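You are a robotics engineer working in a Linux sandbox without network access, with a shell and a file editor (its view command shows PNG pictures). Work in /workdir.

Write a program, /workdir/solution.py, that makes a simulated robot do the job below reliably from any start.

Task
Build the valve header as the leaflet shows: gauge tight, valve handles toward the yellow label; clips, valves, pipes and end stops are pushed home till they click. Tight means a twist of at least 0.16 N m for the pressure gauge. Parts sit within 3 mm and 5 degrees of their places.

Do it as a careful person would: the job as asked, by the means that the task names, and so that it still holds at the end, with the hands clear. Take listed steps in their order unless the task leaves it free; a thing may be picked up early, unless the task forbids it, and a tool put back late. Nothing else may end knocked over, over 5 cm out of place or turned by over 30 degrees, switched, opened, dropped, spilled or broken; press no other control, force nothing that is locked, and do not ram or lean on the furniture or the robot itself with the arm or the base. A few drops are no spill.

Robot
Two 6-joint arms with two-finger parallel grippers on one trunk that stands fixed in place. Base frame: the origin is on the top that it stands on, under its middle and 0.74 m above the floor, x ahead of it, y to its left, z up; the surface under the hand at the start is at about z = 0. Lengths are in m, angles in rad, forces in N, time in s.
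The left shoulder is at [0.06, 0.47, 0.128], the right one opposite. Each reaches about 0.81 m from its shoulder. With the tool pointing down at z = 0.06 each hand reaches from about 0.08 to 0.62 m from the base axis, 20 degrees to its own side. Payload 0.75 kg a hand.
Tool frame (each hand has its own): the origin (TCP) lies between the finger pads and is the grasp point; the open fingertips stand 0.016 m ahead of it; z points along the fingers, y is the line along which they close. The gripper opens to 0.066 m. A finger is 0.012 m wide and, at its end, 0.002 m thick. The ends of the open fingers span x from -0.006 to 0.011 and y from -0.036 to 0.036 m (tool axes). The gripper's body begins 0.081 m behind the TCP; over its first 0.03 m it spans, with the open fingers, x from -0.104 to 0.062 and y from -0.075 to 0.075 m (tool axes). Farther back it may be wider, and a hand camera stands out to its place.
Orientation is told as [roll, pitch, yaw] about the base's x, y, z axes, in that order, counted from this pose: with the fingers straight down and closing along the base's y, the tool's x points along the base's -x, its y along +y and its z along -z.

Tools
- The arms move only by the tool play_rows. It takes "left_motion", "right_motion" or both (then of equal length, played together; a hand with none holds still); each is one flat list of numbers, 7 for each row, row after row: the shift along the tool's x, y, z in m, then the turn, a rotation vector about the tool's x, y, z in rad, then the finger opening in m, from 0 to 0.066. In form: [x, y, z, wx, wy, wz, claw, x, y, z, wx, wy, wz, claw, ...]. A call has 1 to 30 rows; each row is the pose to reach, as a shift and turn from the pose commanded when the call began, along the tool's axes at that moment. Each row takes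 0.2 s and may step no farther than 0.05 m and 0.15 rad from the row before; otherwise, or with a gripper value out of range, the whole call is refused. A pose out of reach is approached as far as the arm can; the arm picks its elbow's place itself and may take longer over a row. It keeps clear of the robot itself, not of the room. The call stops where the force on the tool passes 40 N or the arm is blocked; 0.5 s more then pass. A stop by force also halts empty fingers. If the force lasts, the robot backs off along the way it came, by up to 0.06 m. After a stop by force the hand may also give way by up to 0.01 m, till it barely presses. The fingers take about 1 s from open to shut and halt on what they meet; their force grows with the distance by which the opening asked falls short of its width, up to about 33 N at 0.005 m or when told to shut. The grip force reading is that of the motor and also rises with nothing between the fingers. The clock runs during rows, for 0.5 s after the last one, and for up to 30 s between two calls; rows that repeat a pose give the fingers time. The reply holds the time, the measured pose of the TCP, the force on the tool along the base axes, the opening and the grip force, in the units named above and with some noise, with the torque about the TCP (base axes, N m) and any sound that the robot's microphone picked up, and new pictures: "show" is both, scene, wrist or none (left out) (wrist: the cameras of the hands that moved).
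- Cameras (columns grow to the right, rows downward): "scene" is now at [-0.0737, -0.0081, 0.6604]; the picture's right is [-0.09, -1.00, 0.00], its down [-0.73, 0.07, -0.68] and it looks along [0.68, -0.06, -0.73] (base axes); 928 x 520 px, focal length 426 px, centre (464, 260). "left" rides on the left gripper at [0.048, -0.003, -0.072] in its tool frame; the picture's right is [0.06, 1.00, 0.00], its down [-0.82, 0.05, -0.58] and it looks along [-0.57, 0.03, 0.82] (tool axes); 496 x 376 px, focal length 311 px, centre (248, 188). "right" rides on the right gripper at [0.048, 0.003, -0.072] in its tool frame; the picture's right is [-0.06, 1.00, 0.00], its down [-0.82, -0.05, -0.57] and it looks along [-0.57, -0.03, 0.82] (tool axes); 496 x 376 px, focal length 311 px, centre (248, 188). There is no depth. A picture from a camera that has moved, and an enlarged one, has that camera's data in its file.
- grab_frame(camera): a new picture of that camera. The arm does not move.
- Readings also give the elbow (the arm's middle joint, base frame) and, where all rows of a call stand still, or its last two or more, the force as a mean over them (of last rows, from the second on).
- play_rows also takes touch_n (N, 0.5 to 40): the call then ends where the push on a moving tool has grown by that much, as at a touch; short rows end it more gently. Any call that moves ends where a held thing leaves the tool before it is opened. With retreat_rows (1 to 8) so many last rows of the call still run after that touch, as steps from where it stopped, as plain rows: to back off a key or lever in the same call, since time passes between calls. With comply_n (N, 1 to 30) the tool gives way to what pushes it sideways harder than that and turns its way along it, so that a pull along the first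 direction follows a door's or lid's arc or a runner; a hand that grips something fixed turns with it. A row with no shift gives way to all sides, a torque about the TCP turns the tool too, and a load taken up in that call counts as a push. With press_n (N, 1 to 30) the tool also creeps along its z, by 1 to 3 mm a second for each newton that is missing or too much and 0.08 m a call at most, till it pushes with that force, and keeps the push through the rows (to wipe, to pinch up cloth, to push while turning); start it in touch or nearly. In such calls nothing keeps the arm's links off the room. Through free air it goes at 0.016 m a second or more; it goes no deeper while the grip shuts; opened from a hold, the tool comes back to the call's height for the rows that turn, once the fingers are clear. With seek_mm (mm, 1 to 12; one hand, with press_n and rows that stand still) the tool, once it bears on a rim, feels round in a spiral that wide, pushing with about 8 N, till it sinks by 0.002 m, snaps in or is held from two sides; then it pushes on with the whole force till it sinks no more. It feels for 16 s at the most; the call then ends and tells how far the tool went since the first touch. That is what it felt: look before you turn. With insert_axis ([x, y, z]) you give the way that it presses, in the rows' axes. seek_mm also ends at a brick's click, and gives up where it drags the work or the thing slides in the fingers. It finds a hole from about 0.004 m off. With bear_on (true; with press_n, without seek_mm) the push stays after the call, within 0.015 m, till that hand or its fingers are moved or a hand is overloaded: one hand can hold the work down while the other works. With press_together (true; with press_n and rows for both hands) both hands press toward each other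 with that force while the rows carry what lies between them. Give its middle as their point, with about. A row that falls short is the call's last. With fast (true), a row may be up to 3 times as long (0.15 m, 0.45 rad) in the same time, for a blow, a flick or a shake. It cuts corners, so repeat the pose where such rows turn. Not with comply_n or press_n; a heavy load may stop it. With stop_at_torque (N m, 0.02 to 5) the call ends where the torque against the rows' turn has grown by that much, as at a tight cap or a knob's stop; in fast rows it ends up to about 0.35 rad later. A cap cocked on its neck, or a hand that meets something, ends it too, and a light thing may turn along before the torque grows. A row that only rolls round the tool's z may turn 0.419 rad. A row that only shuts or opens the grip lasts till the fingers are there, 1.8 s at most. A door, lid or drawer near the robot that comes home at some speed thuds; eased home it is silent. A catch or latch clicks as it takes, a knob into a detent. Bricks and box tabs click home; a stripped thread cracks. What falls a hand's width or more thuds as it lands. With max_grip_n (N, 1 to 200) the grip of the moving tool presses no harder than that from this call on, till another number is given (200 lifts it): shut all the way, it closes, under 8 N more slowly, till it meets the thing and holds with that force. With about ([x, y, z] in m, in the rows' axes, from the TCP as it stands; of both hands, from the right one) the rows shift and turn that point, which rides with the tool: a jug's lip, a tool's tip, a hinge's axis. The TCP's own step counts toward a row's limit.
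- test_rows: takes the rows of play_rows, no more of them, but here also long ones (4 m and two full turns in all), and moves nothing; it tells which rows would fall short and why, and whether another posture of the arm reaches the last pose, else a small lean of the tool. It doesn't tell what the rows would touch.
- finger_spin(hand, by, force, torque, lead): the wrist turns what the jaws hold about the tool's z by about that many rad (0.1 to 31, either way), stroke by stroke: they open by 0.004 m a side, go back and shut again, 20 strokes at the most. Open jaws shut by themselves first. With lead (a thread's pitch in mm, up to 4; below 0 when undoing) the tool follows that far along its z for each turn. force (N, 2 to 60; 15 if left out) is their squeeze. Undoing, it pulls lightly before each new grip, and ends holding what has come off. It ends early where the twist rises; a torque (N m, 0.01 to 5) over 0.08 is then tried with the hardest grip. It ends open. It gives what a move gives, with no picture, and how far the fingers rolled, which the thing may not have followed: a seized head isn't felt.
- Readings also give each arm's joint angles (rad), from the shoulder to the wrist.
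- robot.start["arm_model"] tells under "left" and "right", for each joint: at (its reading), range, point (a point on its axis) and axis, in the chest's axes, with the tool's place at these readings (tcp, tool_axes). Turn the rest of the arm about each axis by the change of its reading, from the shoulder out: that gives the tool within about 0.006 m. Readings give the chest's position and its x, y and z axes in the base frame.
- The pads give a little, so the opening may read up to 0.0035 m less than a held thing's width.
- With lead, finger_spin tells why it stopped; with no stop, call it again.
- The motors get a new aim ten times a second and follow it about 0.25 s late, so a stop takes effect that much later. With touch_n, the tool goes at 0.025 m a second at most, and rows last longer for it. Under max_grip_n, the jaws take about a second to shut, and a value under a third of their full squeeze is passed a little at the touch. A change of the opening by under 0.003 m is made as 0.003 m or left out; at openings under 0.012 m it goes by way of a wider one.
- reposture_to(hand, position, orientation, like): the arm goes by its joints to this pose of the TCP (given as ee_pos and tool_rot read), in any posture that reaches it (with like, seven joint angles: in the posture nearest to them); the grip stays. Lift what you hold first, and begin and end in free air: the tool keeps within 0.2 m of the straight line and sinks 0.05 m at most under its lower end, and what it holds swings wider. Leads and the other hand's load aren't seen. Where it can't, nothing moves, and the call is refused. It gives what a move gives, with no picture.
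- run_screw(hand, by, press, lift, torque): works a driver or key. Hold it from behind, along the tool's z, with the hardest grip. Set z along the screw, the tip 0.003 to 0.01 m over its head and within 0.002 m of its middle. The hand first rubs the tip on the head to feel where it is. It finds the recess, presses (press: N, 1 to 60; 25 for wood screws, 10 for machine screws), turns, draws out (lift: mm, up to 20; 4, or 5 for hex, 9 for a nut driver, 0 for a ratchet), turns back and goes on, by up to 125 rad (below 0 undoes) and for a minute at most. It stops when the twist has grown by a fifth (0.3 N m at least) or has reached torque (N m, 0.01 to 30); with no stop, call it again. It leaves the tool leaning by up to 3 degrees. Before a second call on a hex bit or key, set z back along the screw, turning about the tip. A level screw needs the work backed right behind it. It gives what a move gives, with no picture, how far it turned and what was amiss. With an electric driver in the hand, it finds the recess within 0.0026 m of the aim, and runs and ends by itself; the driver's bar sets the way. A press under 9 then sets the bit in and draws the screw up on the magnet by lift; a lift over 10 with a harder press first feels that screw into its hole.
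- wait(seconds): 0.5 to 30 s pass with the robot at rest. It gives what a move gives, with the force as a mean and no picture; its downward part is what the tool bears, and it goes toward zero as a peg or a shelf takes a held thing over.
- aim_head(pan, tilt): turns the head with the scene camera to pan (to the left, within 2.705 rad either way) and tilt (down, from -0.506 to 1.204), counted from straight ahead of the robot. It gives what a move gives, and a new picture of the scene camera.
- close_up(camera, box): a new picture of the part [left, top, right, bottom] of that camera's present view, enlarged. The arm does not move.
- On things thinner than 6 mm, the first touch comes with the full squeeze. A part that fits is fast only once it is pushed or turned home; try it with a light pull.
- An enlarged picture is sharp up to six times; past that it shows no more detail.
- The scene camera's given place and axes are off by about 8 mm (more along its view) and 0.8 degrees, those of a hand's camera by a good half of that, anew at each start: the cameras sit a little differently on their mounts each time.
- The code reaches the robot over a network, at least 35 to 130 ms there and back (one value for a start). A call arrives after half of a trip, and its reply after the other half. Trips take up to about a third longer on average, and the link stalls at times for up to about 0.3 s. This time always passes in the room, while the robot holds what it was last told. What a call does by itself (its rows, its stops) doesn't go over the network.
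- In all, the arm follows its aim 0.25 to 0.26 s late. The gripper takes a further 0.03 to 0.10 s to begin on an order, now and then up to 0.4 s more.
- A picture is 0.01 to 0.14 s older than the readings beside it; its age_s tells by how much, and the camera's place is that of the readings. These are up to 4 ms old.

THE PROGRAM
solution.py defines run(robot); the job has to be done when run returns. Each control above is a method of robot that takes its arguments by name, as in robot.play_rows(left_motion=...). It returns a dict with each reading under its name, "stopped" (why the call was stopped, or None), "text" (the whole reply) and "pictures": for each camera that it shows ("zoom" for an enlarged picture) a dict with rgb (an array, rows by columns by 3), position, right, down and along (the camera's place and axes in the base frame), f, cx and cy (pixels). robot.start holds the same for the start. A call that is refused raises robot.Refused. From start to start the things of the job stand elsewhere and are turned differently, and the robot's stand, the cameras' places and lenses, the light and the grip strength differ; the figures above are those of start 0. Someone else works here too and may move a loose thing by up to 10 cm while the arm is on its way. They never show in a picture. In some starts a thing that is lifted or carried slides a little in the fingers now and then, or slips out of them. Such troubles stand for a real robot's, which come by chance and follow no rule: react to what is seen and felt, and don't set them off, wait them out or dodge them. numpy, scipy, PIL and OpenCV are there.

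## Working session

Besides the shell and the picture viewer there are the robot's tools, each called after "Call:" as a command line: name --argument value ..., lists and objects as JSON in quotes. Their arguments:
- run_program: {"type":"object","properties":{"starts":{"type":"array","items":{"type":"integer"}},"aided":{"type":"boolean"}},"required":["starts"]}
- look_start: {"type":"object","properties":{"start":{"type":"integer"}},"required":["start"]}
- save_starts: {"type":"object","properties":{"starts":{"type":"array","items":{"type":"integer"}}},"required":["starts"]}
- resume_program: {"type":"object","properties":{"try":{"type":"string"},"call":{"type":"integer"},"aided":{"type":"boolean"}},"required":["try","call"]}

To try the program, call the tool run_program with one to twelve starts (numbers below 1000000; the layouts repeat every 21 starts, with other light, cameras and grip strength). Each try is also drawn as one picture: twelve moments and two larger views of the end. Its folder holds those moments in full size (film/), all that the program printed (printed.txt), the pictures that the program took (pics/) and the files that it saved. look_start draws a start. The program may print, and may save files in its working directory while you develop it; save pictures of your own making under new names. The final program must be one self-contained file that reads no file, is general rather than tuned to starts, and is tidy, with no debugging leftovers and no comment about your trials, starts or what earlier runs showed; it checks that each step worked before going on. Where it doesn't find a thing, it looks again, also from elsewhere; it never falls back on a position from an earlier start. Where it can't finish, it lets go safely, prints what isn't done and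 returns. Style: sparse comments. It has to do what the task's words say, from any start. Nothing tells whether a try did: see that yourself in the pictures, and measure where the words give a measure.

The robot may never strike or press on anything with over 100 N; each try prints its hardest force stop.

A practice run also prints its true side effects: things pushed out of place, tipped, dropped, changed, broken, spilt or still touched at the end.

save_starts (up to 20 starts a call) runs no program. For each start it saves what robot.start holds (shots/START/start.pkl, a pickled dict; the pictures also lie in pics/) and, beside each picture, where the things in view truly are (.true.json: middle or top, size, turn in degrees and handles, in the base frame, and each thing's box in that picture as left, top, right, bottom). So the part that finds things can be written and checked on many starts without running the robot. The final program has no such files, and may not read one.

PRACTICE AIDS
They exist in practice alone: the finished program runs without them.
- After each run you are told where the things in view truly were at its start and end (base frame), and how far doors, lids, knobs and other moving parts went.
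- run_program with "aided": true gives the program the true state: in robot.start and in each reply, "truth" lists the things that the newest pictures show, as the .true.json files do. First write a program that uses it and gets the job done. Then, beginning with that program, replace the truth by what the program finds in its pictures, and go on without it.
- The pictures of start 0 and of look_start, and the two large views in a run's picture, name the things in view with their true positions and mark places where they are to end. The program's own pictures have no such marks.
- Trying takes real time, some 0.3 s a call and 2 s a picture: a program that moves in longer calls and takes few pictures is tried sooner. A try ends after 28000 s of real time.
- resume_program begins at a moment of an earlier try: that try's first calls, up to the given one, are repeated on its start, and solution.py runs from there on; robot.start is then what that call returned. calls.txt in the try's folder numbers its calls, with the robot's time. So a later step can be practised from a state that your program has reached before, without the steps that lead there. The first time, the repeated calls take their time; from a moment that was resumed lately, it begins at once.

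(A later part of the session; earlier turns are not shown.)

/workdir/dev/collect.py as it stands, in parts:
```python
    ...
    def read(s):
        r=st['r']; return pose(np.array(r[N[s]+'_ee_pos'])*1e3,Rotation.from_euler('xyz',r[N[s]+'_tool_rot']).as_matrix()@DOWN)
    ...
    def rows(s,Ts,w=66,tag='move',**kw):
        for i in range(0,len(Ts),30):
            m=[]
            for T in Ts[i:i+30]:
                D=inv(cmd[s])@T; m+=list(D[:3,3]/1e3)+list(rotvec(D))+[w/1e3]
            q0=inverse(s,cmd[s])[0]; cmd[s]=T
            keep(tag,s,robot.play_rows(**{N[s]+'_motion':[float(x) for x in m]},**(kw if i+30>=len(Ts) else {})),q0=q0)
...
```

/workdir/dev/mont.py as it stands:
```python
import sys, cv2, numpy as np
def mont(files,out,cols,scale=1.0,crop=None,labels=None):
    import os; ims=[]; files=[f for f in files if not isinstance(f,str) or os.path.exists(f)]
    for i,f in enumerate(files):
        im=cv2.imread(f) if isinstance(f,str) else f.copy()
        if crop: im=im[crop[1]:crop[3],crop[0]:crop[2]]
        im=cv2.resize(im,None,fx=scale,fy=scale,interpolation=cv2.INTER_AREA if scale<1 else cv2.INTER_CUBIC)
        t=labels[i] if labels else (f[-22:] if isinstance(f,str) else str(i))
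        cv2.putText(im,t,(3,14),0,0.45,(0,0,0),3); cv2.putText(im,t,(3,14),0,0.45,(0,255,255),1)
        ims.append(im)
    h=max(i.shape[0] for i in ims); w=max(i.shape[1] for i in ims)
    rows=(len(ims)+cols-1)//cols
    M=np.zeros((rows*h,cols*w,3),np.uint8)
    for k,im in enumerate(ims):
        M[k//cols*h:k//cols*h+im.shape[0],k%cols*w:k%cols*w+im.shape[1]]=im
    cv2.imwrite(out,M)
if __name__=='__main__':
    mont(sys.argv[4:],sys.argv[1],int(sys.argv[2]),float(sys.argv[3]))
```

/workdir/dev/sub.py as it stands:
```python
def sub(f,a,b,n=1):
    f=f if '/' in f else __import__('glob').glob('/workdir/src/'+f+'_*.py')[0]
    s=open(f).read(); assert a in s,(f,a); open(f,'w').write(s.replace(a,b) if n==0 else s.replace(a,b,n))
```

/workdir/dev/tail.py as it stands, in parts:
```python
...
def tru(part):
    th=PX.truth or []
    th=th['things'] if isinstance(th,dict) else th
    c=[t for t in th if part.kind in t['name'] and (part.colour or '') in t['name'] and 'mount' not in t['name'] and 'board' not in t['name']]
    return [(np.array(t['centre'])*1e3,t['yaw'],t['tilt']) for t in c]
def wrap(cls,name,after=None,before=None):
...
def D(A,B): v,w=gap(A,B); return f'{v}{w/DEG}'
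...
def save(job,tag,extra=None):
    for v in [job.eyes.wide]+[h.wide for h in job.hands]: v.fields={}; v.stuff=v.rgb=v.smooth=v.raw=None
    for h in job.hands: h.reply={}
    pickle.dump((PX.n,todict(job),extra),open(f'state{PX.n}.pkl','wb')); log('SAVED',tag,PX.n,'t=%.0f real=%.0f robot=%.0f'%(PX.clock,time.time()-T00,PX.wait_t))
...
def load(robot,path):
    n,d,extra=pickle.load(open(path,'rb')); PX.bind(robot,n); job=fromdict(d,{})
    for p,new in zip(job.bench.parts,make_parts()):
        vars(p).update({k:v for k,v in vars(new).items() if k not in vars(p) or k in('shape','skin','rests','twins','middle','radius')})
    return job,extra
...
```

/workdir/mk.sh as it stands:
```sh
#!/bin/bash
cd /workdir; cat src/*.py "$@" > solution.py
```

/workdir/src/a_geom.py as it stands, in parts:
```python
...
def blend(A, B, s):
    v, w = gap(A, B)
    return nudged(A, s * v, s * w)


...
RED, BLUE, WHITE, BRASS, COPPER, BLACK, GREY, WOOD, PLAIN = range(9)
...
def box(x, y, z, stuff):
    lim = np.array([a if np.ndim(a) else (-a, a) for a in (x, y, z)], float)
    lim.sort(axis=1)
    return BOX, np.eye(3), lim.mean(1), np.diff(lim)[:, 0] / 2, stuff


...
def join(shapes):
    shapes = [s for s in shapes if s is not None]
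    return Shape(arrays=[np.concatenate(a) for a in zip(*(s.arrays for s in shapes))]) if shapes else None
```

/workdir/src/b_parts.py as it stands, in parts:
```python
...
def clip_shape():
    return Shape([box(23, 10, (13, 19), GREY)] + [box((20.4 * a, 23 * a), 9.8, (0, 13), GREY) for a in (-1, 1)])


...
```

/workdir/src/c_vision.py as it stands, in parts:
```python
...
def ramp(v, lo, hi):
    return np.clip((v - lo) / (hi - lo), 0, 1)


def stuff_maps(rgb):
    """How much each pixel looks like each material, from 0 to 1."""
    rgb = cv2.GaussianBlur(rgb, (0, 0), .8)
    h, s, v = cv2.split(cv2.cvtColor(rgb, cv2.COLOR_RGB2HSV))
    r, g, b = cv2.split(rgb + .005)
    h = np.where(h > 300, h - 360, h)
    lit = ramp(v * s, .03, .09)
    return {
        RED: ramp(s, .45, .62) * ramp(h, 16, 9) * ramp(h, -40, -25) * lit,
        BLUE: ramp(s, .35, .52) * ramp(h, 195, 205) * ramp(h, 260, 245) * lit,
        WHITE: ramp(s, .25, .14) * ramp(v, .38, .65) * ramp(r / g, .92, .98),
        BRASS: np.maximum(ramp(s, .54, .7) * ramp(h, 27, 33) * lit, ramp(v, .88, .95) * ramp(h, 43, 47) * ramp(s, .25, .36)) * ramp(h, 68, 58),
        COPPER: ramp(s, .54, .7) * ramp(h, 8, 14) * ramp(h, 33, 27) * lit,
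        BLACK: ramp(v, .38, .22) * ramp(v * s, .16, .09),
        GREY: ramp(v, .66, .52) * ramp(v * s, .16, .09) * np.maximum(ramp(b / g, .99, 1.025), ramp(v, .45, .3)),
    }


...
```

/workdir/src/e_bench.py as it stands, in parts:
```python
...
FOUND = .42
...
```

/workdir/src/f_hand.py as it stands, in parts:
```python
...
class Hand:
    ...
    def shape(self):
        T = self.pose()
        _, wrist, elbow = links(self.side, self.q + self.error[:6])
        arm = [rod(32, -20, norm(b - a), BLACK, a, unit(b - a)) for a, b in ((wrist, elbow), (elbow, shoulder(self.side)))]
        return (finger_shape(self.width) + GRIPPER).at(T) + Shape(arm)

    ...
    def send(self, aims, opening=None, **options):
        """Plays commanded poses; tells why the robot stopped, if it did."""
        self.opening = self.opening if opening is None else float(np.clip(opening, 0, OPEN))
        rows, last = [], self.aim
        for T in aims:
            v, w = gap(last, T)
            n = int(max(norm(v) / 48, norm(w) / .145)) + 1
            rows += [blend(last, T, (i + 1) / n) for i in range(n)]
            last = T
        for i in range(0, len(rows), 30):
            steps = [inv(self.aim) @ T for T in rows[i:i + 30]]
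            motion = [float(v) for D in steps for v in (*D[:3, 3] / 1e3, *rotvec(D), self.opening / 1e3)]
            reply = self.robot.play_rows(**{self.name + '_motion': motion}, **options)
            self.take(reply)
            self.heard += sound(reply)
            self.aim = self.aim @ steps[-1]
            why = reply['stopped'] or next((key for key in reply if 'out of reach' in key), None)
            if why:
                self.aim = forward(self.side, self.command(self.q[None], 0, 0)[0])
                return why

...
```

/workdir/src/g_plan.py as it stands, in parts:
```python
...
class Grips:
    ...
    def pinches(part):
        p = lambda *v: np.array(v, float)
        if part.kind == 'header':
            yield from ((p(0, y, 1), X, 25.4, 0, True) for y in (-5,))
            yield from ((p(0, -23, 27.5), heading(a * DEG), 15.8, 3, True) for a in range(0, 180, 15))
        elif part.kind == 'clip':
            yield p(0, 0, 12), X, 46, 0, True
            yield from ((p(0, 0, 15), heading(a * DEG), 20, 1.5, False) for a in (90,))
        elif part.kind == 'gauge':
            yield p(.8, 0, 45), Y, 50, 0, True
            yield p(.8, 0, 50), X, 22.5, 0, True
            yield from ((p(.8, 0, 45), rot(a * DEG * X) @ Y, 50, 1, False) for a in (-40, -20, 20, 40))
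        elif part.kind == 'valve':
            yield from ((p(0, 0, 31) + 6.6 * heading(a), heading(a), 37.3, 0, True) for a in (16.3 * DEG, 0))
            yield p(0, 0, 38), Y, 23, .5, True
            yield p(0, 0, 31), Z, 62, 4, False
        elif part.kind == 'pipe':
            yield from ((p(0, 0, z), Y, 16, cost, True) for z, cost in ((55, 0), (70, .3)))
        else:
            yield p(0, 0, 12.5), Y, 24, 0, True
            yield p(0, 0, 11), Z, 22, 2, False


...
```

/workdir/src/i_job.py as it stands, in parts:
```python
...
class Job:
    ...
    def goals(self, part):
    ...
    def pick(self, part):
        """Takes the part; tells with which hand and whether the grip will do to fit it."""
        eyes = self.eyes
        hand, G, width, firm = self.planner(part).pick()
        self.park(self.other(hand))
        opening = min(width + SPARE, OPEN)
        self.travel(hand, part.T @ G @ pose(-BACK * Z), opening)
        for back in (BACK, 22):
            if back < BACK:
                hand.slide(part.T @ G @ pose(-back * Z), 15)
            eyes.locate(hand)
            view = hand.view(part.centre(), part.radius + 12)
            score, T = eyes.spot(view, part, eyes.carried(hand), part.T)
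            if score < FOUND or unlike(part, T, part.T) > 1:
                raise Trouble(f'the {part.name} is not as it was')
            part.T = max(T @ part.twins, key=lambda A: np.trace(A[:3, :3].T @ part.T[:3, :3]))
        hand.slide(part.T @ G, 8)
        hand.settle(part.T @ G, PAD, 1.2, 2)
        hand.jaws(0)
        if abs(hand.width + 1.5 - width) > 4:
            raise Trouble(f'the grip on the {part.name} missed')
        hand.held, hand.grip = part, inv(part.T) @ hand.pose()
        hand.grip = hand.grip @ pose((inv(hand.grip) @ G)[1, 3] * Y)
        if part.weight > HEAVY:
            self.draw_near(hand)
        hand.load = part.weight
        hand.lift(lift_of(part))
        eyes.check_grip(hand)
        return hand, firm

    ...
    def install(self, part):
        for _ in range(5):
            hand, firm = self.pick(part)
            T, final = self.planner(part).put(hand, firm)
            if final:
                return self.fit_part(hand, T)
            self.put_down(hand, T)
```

View /workdir/view/a.png

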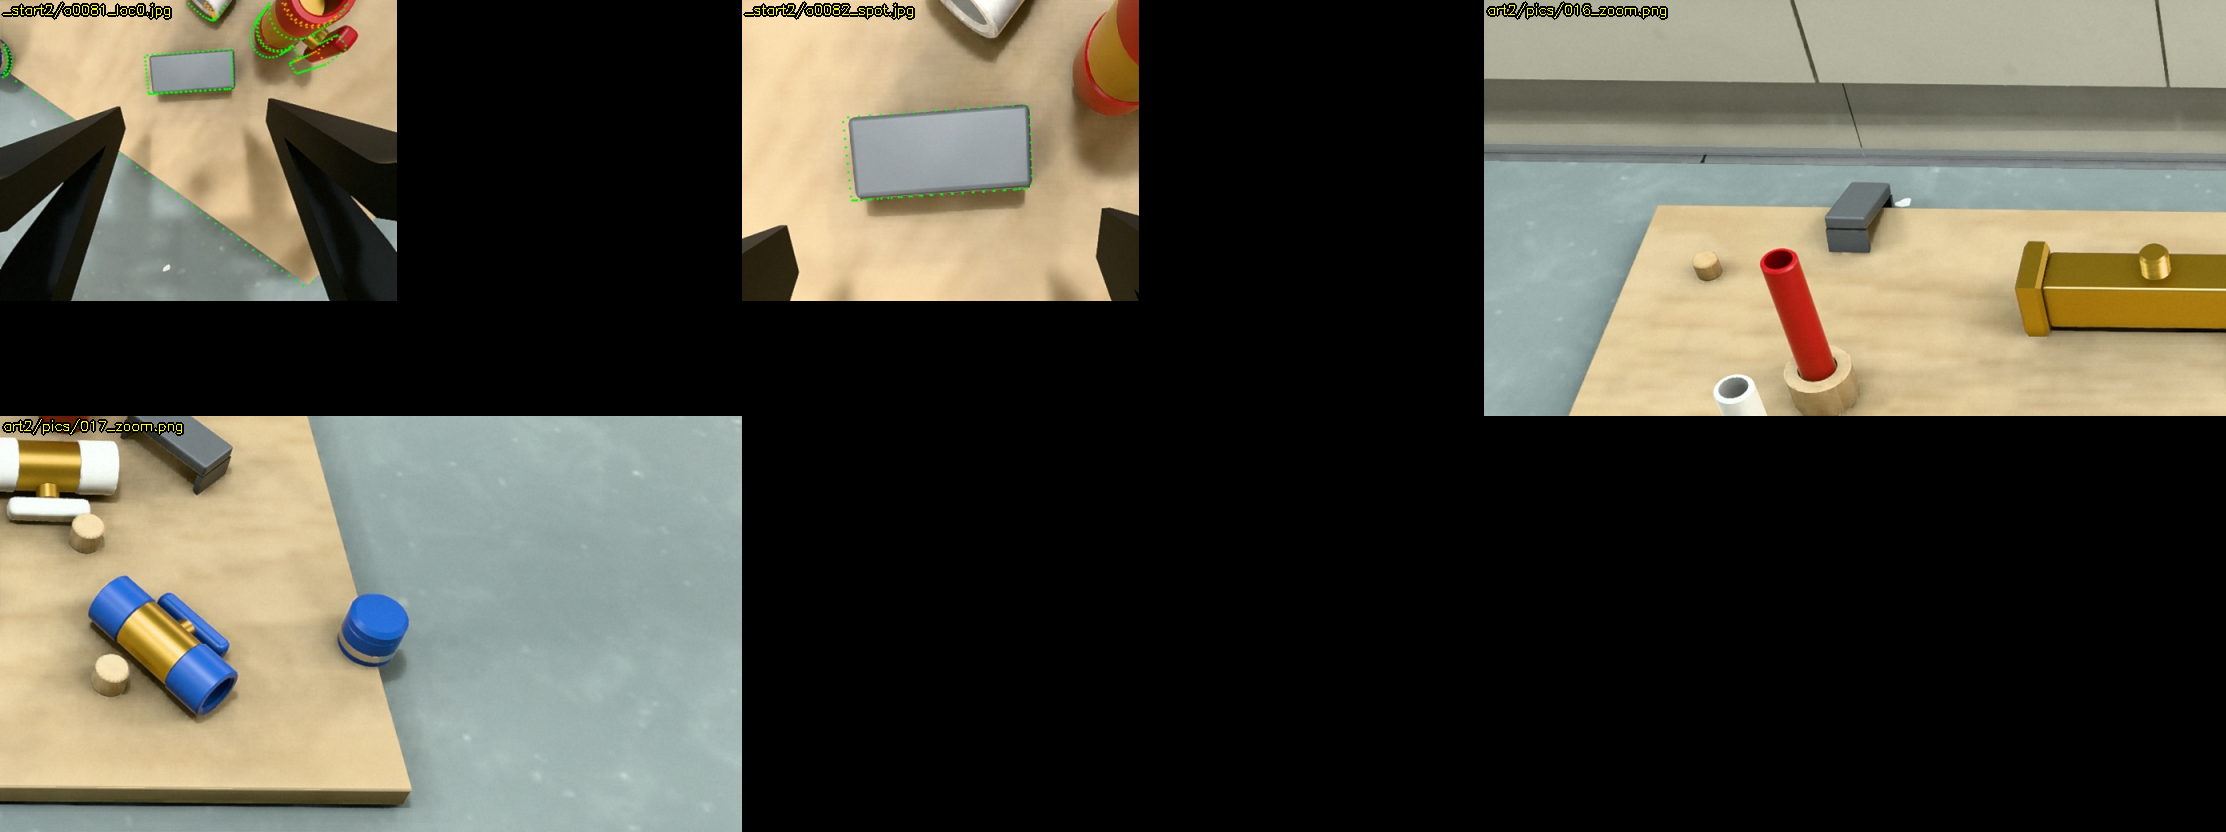

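```bash
cd /workdir; python3 - <<'EOF'
exec(open('dev/sub.py').read())
sub('c',"GREY: ramp(v, .66, .52) * ramp(v * s, .16, .09) * np.maximum(ramp(b / g, .99, 1.025), ramp(v, .45, .3)),",
"GREY: ramp(v * s, .16, .09) * np.maximum(ramp(b / g - .06 * ramp(v, .45, .8), .99, 1.025) * ramp(v, .85, .72), ramp(v, .45, .3)),")
sub('c',"b / g - .06 * ramp(v, .45, .8)","b / g - .025 * ramp(v, .45, .7)")
sub('i',"if score < FOUND or unlike","if score < .25 or unlike")
s=open('dev/mont.py').read()
s=s.replace("        t=labels","        if scale>0 and im.shape[1]>scale*620: im=cv2.resize(im,None,fx=scale*600/im.shape[1],fy=scale*600/im.shape[1],interpolation=cv2.INTER_AREA) if isinstance(f,str) and FIT else im\n        t=labels").replace("def mont","FIT=__name__=='__main__'\ndef mont")
open('dev/mont.py','w').write(s)
EOF
cat > dev/x.py <<'EOF'
def main(robot):
    job,_=load(robot,'/workdir/runs/022_start2/state78.pkl')
    h=job.bench['header']; h.T=job.goals(h)[0]
    for n in ('first clip','white valve','white pipe','white stop'):
        job.install(job.bench[n]); save(job,n)
EOF
./mk.sh dev/tail.py dev/x.py
```

```text
(no output)
```

Call:
resume_program --try "022_start2" --call 78 --aided true

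```text
start 2: the program ran to its end; ended at 145 s after 29 calls; force stops 0; side effects: manifold clip0 is still touched; picture: runs/024_start2/film.png
truly, at the start (base frame, m): brass header middle [0.575, 0.041, 0.039], turned 90.0 degrees; saddle clip middle [0.496, -0.232, 0.024], turned 131.0 degrees; saddle clip middle [0.64, 0.295, 0.016], turned 89.0 degrees; pressure gauge middle [0.354, 0.359, 0.025], turned 148.0 degrees; red push-fit valve middle [0.527, -0.185, 0.045], turned 90.0 degrees; white push-fit valve middle [0.472, -0.169, 0.024], turned 178.0 degrees; blue push-fit valve middle [0.386, -0.212, 0.024], turned -52.0 degrees; red pipe length middle [0.52, 0.285, 0.057], turned 90.0 degrees; white pipe length middle [0.445, 0.285, 0.057], turned 90.0 degrees; blue pipe length middle [0.37, 0.285, 0.057], turned 90.0 degrees; red end stop middle [0.672, -0.035, 0.011], turned -67.0 degrees; white end stop middle [0.479, 0.416, 0.011], turned -64.0 degrees; blue end stop middle [0.391, -0.297, 0.025], turned 128.0 degrees; leaflet middle [0.186, 0.146, 0.133], turned 88.0 degrees; header mount middle [0.425, 0.05, 0.042], turned 90.0 degrees; valve header board middle [0.485, 0.05, 0.016], turned 90.0 degrees
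truly, at the end (base frame, m): brass header middle [0.425, 0.041, 0.066], turned 90.0 degrees; saddle clip middle [0.424, -0.085, 0.087], turned 90.0 degrees; saddle clip middle [0.64, 0.295, 0.016], turned 89.0 degrees; pressure gauge middle [0.354, 0.359, 0.025], turned 148.0 degrees; red push-fit valve middle [0.527, -0.185, 0.045], turned 90.0 degrees; white push-fit valve middle [0.472, -0.169, 0.024], turned 178.0 degrees; blue push-fit valve middle [0.386, -0.212, 0.024], turned -52.0 degrees; red pipe length middle [0.52, 0.285, 0.057], turned 90.0 degrees; white pipe length middle [0.445, 0.285, 0.057], turned 90.0 degrees; blue pipe length middle [0.37, 0.285, 0.057], turned 90.0 degrees; red end stop middle [0.672, -0.035, 0.011], turned -67.0 degrees; white end stop middle [0.479, 0.416, 0.011], turned -64.0 degrees; blue end stop middle [0.391, -0.297, 0.025], turned 128.0 degrees; header mount middle [0.425, 0.05, 0.042], turned 90.0 degrees; valve header board middle [0.485, 0.05, 0.016], turned 90.0 degrees; scrap tray middle [0.3, 0.495, 0.013], turned 90.0 degrees
(self.side, self.command(*rows, np.zeros(3))), opening, **options)
  File "solution.py", line 975, in send
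    reply = self.robot.play_rows(**{self.name + '_motion': motion}, **options)
  File "solution.py", line 1715, in call
    t=time.time(); rep=getattr(s.r,k)(**kw); s.n+=1; s.wait_t+=time.time()-t
                       ~~~~~~~~~~~~~~^^^^^^
           ~~~~~~~~~~~~^^
Refused: row 1 steps farther than a row can; nothing moved
```

```bash
cd /workdir; dev/L 024_start2 250 | grep -v -e ' reg ' -e settle -e slide | tail -90
```

```text
[78] plan first clip right w 46 firm True cost 0.5 z [-2.6  3.  -9.2] at [ 503.  -213.8   26.3] 0s
[81]   locate right 0.28 n340 [1.1 0.4 1.2][ 0.2  0.  -0.3]
[82]   spot first clip 0.28 [-0.1 -1.1 -0.1][0.2 0.3 0.3]
[84]   locate right 0.24 n233 [ 0.3 -0.9 -0.4][ 0.  -0.   0.1]
[85]   spot first clip 0.48 [ 0.6 -0.1 -0.2][-0.6 -1.2  0.3]
[87]     jaws 0 -> 44.7 28.2
[89]   grip 0.41 w44.7 [0.1 0.6 2. ][-0.  -1.6  0.3] [(array([ 493., -233.,   45.]), 130.0, 0), (array([640., 295.,  16.]), 89.0, 19)]
[89]  put True [433.2 -57.7  57. ] z [-0.   4.1 -9.1] 0s
[91]   locate right 0.42 n271 [ 0.5 -0.7 -0.5][ 0.1 -0.1 -0.4]
[92]   grip 0.43 w44.7 [ 0.9 -0.8  0.4][0.9 3.1 0.4] [(array([424., -74.,  97.]), 90.0, 2), (array([640., 295.,  16.]), 89.0, 19)]
[95]   held 0.32 off [2.9 0.6 1. ] tilt [-0.5 -0.5] yaw -0.5 dgrip [ 0.1  0.8 -0.2][ 0.2 -0.1  0.1] [(array([427., -74.,  86.]), 90.0, 2), (array([640., 295.,  16.]), 89.0, 19)]
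[103]   held 0.35 off [1.1 0.4 2. ] tilt [-0.2 -0.2] yaw 0.0 dgrip [ 0.   0.1 -0.1][-0. -0. -0.] [(array([425., -75.,  87.]), 90.0, 2), (array([640., 295.,  16.]), 89.0, 19)]
[106] Traceback (most recent call last):
Refused: row 1 steps farther than a row can; nothing moved

[106] END t=145 real=31 robot=27
```

```bash
cd /workdir; dev/L 024_start2 22 | head -18; python3 - <<'EOF'
import pickle,numpy as np
np.set_printoptions(precision=1,suppress=True,linewidth=170)
f=open(f'runs/024_start2/servo.pkl','rb'); D=[]
while 1:
    try: D.append(pickle.load(f))
    except EOFError: break
for d in D[-9:]: print('want',(d['path'][-1]-d['q0'])*1e3,'dcmd',(d['cmd']-d['c0'])*1e3,'got',(d['q']-d['q0'])*1e3)
print(D[-1]['q'])
EOF
```

```text
[85]   spot first clip 0.48 [ 0.6 -0.1 -0.2][-0.6 -1.2  0.3]
[86]     slide [-0.9 -0.  -1. ][0.  0.3 0.3] F [-2.1 -0.6 -1.8] load 0.0
[86]     settle [1.  0.1 1. ] 0
[87]     jaws 0 -> 44.7 28.2
[88]     slide [-1.5 -0.9 -1. ][-0.1  0.1 -0. ] F [-2.3 -0.1 -2.1] load 0.0
[89]   grip 0.41 w44.7 [0.1 0.6 2. ][-0.  -1.6  0.3] [(array([ 493., -233.,   45.]), 130.0, 0), (array([640., 295.,  16.]), 89.0, 19)]
[89]  put True [433.2 -57.7  57. ] z [-0.   4.1 -9.1] 0s
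[91]   locate right 0.42 n271 [ 0.5 -0.7 -0.5][ 0.1 -0.1 -0.4]
[92]   grip 0.43 w44.7 [ 0.9 -0.8  0.4][0.9 3.1 0.4] [(array([424., -74.,  97.]), 90.0, 2), (array([640., 295.,  16.]), 89.0, 19)]
[93]     slide [1.7 0.8 1.4][ 0.3 -0.3 -0.4] F [4.8 5.6 0.8] load 0.0
[95]     reg 0.44 [-0.7 -0.6 -0. ]
[95]     reg 0.39 [-0.2 -0.2 -0.3]
[95]   held 0.32 off [2.9 0.6 1. ] tilt [-0.5 -0.5] yaw -0.5 dgrip [ 0.1  0.8 -0.2][ 0.2 -0.1  0.1] [(array([427., -74.,  86.]), 90.0, 2), (array([640., 295.,  16.]), 89.0, 19)]
[96]     slide [1.1 0.2 1.1][ 0.  -0.  -0.1] F [ 3.   2.2 -0.3] load 0.0
[101]     settle [-1.  -1.5 -2.5] 5
[103]     reg 0.42 [-0.3 -0.5  0.2]
[103]     reg 0.38 [-0.2 -0.2 -0.3]
[103]   held 0.35 off [1.1 0.4 2. ] tilt [-0.2 -0.2] yaw 0.0 dgrip [ 0.   0.1 -0.1][-0. -0. -0.] [(array([425., -75.,  87.]), 90.0, 2), (array([640., 295.,  16.]), 89.0, 19)]
want [ 2.6  0.9 -0.4 -2.  12.   1.4] dcmd [-0.1 -4.5  9.7  3.9 -1.1 -0.7] got [ 1.6  2.4 -6.5 -3.2 15.8  4. ]
want [1.1 0.  2.9 0.  0.  0. ] dcmd [-0.9 -1.5  2.8  3.6 -2.   4.6] got [ 0.7  1.2  5.9 -1.2  3.1 -4.6]
want [ 0.7  0.  -5.5  0.   0.   0. ] dcmd [-2.5 -3.5  2.6  7.4 -5.3  1.7] got [ 0.8 -0.7 -7.2 -1.5 -2.2  3.8]
want [0.5 0.  3.2 0.  0.  0. ] dcmd [ -5.6 -10.4  15.7  16.5 -19.6  16. ] got [ 0.1 -0.6 11.1  1.5 -1.   0.1]
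want [ 0.   0.  -6.9  0.   0.   0. ] dcmd [-13.6 -20.8  25.   40.4 -37.8  23.5] got [-0.5  0.6 -5.1  1.9  0.5 -2. ]
want [ 0.  0. -2.  0.  0.  0.] dcmd [-32.8 -44.1  59.6  90.2 -79.7  39.1] got [ 0.8 -0.5 -8.9 -0.5  1.   1. ]
want [0.8 1.7 3.2 0.  0.  0. ] dcmd [ -94.2 -104.   138.8  214.7 -177.6   44. ] got [ 2.4  1.6  4.8 -0.3  2.8 -0.2]
want [-1.7  1.3 -3.9  0.   0.   0. ] dcmd [-402.  -217.7  238.7  353.5  132.3 -348. ] got [-0.5  6.4 -8.7  0.9  0.3 -2.1]
want [-1.5 -4.9  4.7  0.   0.   0. ] dcmd [-1405.6  1063.2 -1655.9   590.7  2282.3 -1920.9] got [-15.1 -30.5  39.3   3.4  -5.8 -16.4]
[0.7 0.5 1.4 0.3 1.1 2.1]
```

```bash
cd /workdir; python3 - <<'EOF'
exec(open('dev/sub.py').read())
sub('f',"            self.aim = self.aim @ steps[-1]\n","            self.aim = rows[i:i + 30][-1]\n")
sub('f',"rows += [blend(last, T, (i + 1) / n) for i in range(n)]","rows += [blend(last, T, i / n) for i in range(1, n)] + [T]")
sub('b',"box(23, 10, (13, 19), GREY)] + [box((20.4 * a, 23 * a), 9.8,","box(22.5, 9.8, (13, 18.8), GREY)] + [box((20.1 * a, 22.5 * a), 9.8,")
sub('g',"yield p(0, 0, 12), X, 46, 0, True","yield p(0, 0, 12), X, 45, 0, True")
sub('dev/tail.py',"    return [(np.array(t['centre'])*1e3,t['yaw'],t['tilt']) for t in c]","    c=sorted(c,key=lambda t:-t['centre'][2])[:1]\n    return ' '.join(f\"true{np.array(t['centre'])*1e3} {t['yaw']} {t['tilt']}\" for t in c)")
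EOF
./mk.sh dev/tail.py dev/x.py
```

```text
(no output)
```

Call:
resume_program --try "022_start2" --call 78 --aided true

```text
start 2: the program ran to its end; ended at 239 s after 98 calls; force stops 0; side effects: manifold valve white is still touched; picture: runs/025_start2/film.png
truly, at the start (base frame, m): brass header middle [0.575, 0.041, 0.039], turned 90.0 degrees; saddle clip middle [0.496, -0.232, 0.024], turned 131.0 degrees; saddle clip middle [0.64, 0.295, 0.016], turned 89.0 degrees; pressure gauge middle [0.354, 0.359, 0.025], turned 148.0 degrees; red push-fit valve middle [0.527, -0.185, 0.045], turned 90.0 degrees; white push-fit valve middle [0.472, -0.169, 0.024], turned 178.0 degrees; blue push-fit valve middle [0.386, -0.212, 0.024], turned -52.0 degrees; red pipe length middle [0.52, 0.285, 0.057], turned 90.0 degrees; white pipe length middle [0.445, 0.285, 0.057], turned 90.0 degrees; blue pipe length middle [0.37, 0.285, 0.057], turned 90.0 degrees; red end stop middle [0.672, -0.035, 0.011], turned -67.0 degrees; white end stop middle [0.479, 0.416, 0.011], turned -64.0 degrees; blue end stop middle [0.391, -0.297, 0.025], turned 128.0 degrees; leaflet middle [0.186, 0.146, 0.133], turned 88.0 degrees; header mount middle [0.425, 0.05, 0.042], turned 90.0 degrees; valve header board middle [0.485, 0.05, 0.016], turned 90.0 degrees
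truly, at the end (base frame, m): brass header middle [0.424, 0.04, 0.066], turned 90.0 degrees; saddle clip middle [0.423, -0.078, 0.071], turned 90.0 degrees; saddle clip middle [0.64, 0.295, 0.016], turned 89.0 degrees; pressure gauge middle [0.354, 0.359, 0.025], turned 148.0 degrees; red push-fit valve middle [0.527, -0.185, 0.045], turned 90.0 degrees; white push-fit valve middle [0.43, 0.027, 0.124], turned -92.0 degrees; blue push-fit valve middle [0.386, -0.212, 0.024], turned -52.0 degrees; red pipe length middle [0.52, 0.285, 0.057], turned 90.0 degrees; white pipe length middle [0.445, 0.285, 0.057], turned 90.0 degrees; blue pipe length middle [0.37, 0.285, 0.057], turned 90.0 degrees; red end stop middle [0.672, -0.035, 0.011], turned -67.0 degrees; white end stop middle [0.479, 0.416, 0.011], turned -64.0 degrees; blue end stop middle [0.391, -0.297, 0.025], turned 128.0 degrees; header mount middle [0.424, 0.049, 0.042], turned 90.0 degrees; valve header board middle [0.485, 0.05, 0.016], turned 90.0 degrees; scrap tray middle [0.3, 0.495, 0.013], turned 90.0 degrees
ster
    fit = Fit([view], target, np.eye(4), S, hidden, about, tries=250)
  File "solution.py", line 1741, in g
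    r=f(*a,**k)
  File "solution.py", line 541, in __init__
    self.search(tries)
    ~~~~~~~~~~~^^^^^^^
  File "solution.py", line 558, in search
    seen = self.edges(130)
  File "solution.py", line 551, in edges
    found = [Edges(v, shape, self.others, most) for v in self.views]
             ~~~~~^^^^^^^^^^^^^^^^^^^^^^^^^^^^^
  File "solution.py", line 463, in __init__
    k, u, d = shape.outline(view.eye)
    ^^^^^^^
ValueError: not enough values to unpack (expected 3, got 0)
```

```bash
cd /workdir; dev/L 025_start2 250 | grep -v -e ' reg ' -e locate | tail -90
```

```text
[78] plan first clip right w 45 firm True cost 0.5 z [-2.6  3.  -9.2] at [ 503.  -213.8   26.3] 0s
[82]   spot first clip 0.36 [ 0.4 -0.6 -0.1][0.2 0.2 0.6]
[83]     slide [-1.3  0.8 -1.2][ 0.   0.3 -0. ] F [-2.1 -0.9 -0.5] load 0.0
[85]   spot first clip 0.65 [ 0.4 -0.1 -0.3][-0.4 -1.4 -0.1]
[86]     slide [ 0.8  0.8 -0.1][ 0.1 -0.3  0.1] F [ 0.9  1.  -1. ] load 0.0
[86]     settle [-0.8 -0.8  0.1] 0
[87]     jaws 0 -> 44.7 27.7
[88]     slide [-1.6 -0.4 -1.5][-0.   0.2 -0.2] F [-1.8 -0.1 -1.2] load 0.0
[89]   grip 0.48 w44.7 [ 0.9 -0.1  0.1][ 0.3  0.3 -0.1] true[ 495. -232.   44.] 131.0 0
[89]  put True [433.2 -57.7  57. ] z [ 0.1  3.8 -9.3] 0s
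[92]   grip 0.50 w44.7 [-0.1 -0.1  0.2][ 0.5 -0.   0.2] true[425. -76.  93.] 90.0 0
[93]     slide [-0.6 -0.5  0.1][-0.1  0.2  0.1] F [-1.7 -2.6 -1.1] load 0.0
[95]   held 0.35 off [ 0.2 -1.2 -0.7] tilt [-0.2 -0. ] yaw -0.1 dgrip [ 0.   0.  -0.1][ 0.1 -0.   0. ] true[426. -76.  83.] 90.0 1
[100]     settle [-1.3 -0.5  0. ] 5
[102]   held 0.37 off [ 1.7 -0.2 -0.7] tilt [-0.9 -0.7] yaw -0.2 dgrip [-0.  -0.   0.2][-0.   0.2 -0.1] true[426. -75.  83.] 90.0 1
[107]     settle [-0.5 -0.4  0.1] 5
[109]   held 0.37 off [ 0.6 -0.8 -0.2] tilt [-1. -1.] yaw -0.4 dgrip [-0.  -0.1  0. ][ 0.2 -0.   0.1] true[425. -76.  84.] 90.0 2
[110]     slide [ 0.1 -0.5  0.2][-0.1 -0.1  0. ] F [2.1 0.7 0. ] load 0.0
[115]     settle [-0.3  0.1  0.1] 5
[117]   held 0.37 off [ 0.5 -1.2 -0.6] tilt [-0.2  0.1] yaw -0.1 dgrip [-0.  0. -0.][-0.1 -0.  -0.1] true[425. -76.  83.] 90.0 1
[122]     settle [-1.1 -1.3 -0.4] 5
[124]   held 0.39 off [ 1.2  0.2 -0.2] tilt [-1.3 -1. ] yaw -0.1 dgrip [0.  0.1 0. ][-0.2  0.2 -0.1] true[426. -75.  84.] 90.0 1
[125]     slide [-1.7 -0.3  0.1][0.1 0.2 0.1] F [-6.  -4.2 -1.8] load 0.0
[130]     settle [-1.2 -0.6 -1.3] 5
[131]     slide [-0.2  2.9  9.3][ 0.9 -0.5  0. ] F [-3.8 -3.5  4.3] load 0.0
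[132]     bear 5 [-0.2  3.   9.2][ 1.  -0.5 -0.1] F [-1.5 -1.9 14.6] None
[133]     bear 10 [-0.2  2.9  8.9][ 1.  -0.4 -0.1] F [ 1.6  2.1 21.6] None
[134]     bear 15 [0.3 2.8 7.9][ 0.9 -0.4 -0.3] F [-2.9 -2.5 26.1] None
[135]     bear 20 [-0.7 -0.4 -4.7][-0.4  0.5 -0.1] F [-1.9 -1.4 27.5] None
[136]     bear 25 [-0.7 -0.4 -4.8][-0.4  0.5 -0.1] F [-0.9 -0.6 33.9] None
[137]     bear 30 [ -1.9  -2.  -15.5][-1.4  1.  -0. ] F [ 2.1  2.7 34.6] None
[138]     bear 0 [ 0.1 -0.1  0.3][-0.1 -0.1 -0.1] F [ 0.1 -1.9  0.1] None
[139]     jaws 57.4 -> 56.9 0.0
[140]     slide [1.1 0.4 1.9][ 0.  -0.1 -0.2] F [ 0.8  0.  -0.6] load 0.0
[140] SAVED first clip 140 t=182 real=91 robot=87
[140] plan white valve right w 62.0 firm False cost 10.9 z [ -0.1   0.2 -10. ] at [ 483.7 -152.2   26.1] 2s
[143]   spot white valve 0.78 [ 0.1  0.  -0.6][ 1.1 -0.2 -0.5]
[144]     slide [-1.5 -0.6 -0.9][-0.2  0.3  0.1] F [-2.3 -2.4 -1.5] load 0.0
[146]   spot white valve 0.70 [ 0.2  0.  -0.3][ 0.7 -0.4  0.5]
[147]     slide [-1.   1.1 -0.3][0.1 0.1 0.4] F [1.3 1.5 0.3] load 0.0
[148]     settle [ 0.2 -0.1  0.2] 1
[149]     jaws 0 -> 61.1 27.9
[150]     slide [ 0.5 -0.6 -0.8][-0.2  0.  -0.3] F [-0.2  0.4 -2.5] load 0.4
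[151]   grip 0.42 w61.1 [ 0.5  0.2 -0.5][0.5 7.7 0. ] true[ 472. -170.   51.] 178.0 90
[151]  put False [ 586.2 -367.8   12. ] z [ 1.4 -0.7 -9.9] 2s
[154]   grip 0.39 w61.1 [-0.1  0.1  0.2][-0.1  1.9 -0.1] true[ 590. -359.   37.] 144.0 92
[155]     slide [-0.6  1.8  1. ][ 0.1 -0.2  0.1] F [ 1.4  1.  -0.8] load 0.4
[156]     slide [0.5 1.7 5.1][ 0.1 -0.2  0.1] F [-12.2  -2.7  -0.1] load 0.4
[157]     jaws 66.0 -> 66.0 0.0
[158]     slide [ 2.1  0.3 -1.2][ 0.1 -0.2  0.1] F [7.7 2.7 1.8] load 0.0
[158] plan white valve right w 37.3 firm True cost 0.9 z [ 3.5  6.1 -7. ] at [ 600.5 -338.3   15.5] 0s
[161]   spot white valve 0.56 [-1.  -4.  -4.4][-0.7 -0.8 -2.1]
[162]     slide [-2.3  0.8 -1. ][-0.   0.1  0.2] F [-6.   0.9  0.4] load 0.0
[164]   spot white valve 0.53 [ 0.   0.2 -0. ][-0.2 -0.4 -0. ]
[165]     slide [-1.2  0.1  0. ][0.  0.1 0.3] F [-4.4  0.2 -0.4] load 0.0
[166]     settle [ 0.4 -0.4  0.8] 1
[167]     jaws 0 -> 36.3 28.0
[168]     slide [ 1.5 -0.8  1.1][-0.   0.1 -0.5] F [ 2.1 -0.6 -2.7] load 0.4
[169]   grip 0.32 w36.3 [ 0.  -0.9  0.2][-0.   0.   0.6] true[ 593. -358.   39.] 147.0 90
[169]  put True [433.5  44.6 135.5] z [ 2.   6.8 -7.1] 0s
[173]   grip 0.32 w36.3 [ 0. -0.  0.][-0.1  0.   0. ] true[431.  30. 135.] -92.0 179
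[174]     slide [-0.7 -0.4 -0.3][-0.1  0.2  0.1] F [ 1.3  1.7 -2.2] load 0.4
[176] Traceback (most recent call last):
ValueError: not enough values to unpack (expected 3, got 0)

[176] END t=239 real=163 robot=149
```

```bash
cd /workdir; ls; ls src dev; wc -l src/*.py; cat mk.sh
```

```text
dev
mk.sh
pics
runs
shots
solution.py
src
start0
view
dev:
L
base0.py
bias.pkl
bias.py
collect.py
geo.py
geo2.py
geo3.py
geo4.py
geo5.py
layout.py
mont.py
sub.py
t.py
t2.py
t3.py
tail.py
util.py
x.py

src:
a_geom.py
b_parts.py
c_vision.py
d_arm.py
e_bench.py
f_hand.py
g_plan.py
h_eyes.py
i_job.py
  229 src/a_geom.py
  123 src/b_parts.py
  248 src/c_vision.py
  120 src/d_arm.py
  144 src/e_bench.py
  207 src/f_hand.py
  281 src/g_plan.py
  175 src/h_eyes.py
  174 src/i_job.py
 1701 total
#!/bin/bash
cd /workdir; cat src/*.py "$@" > solution.py
```

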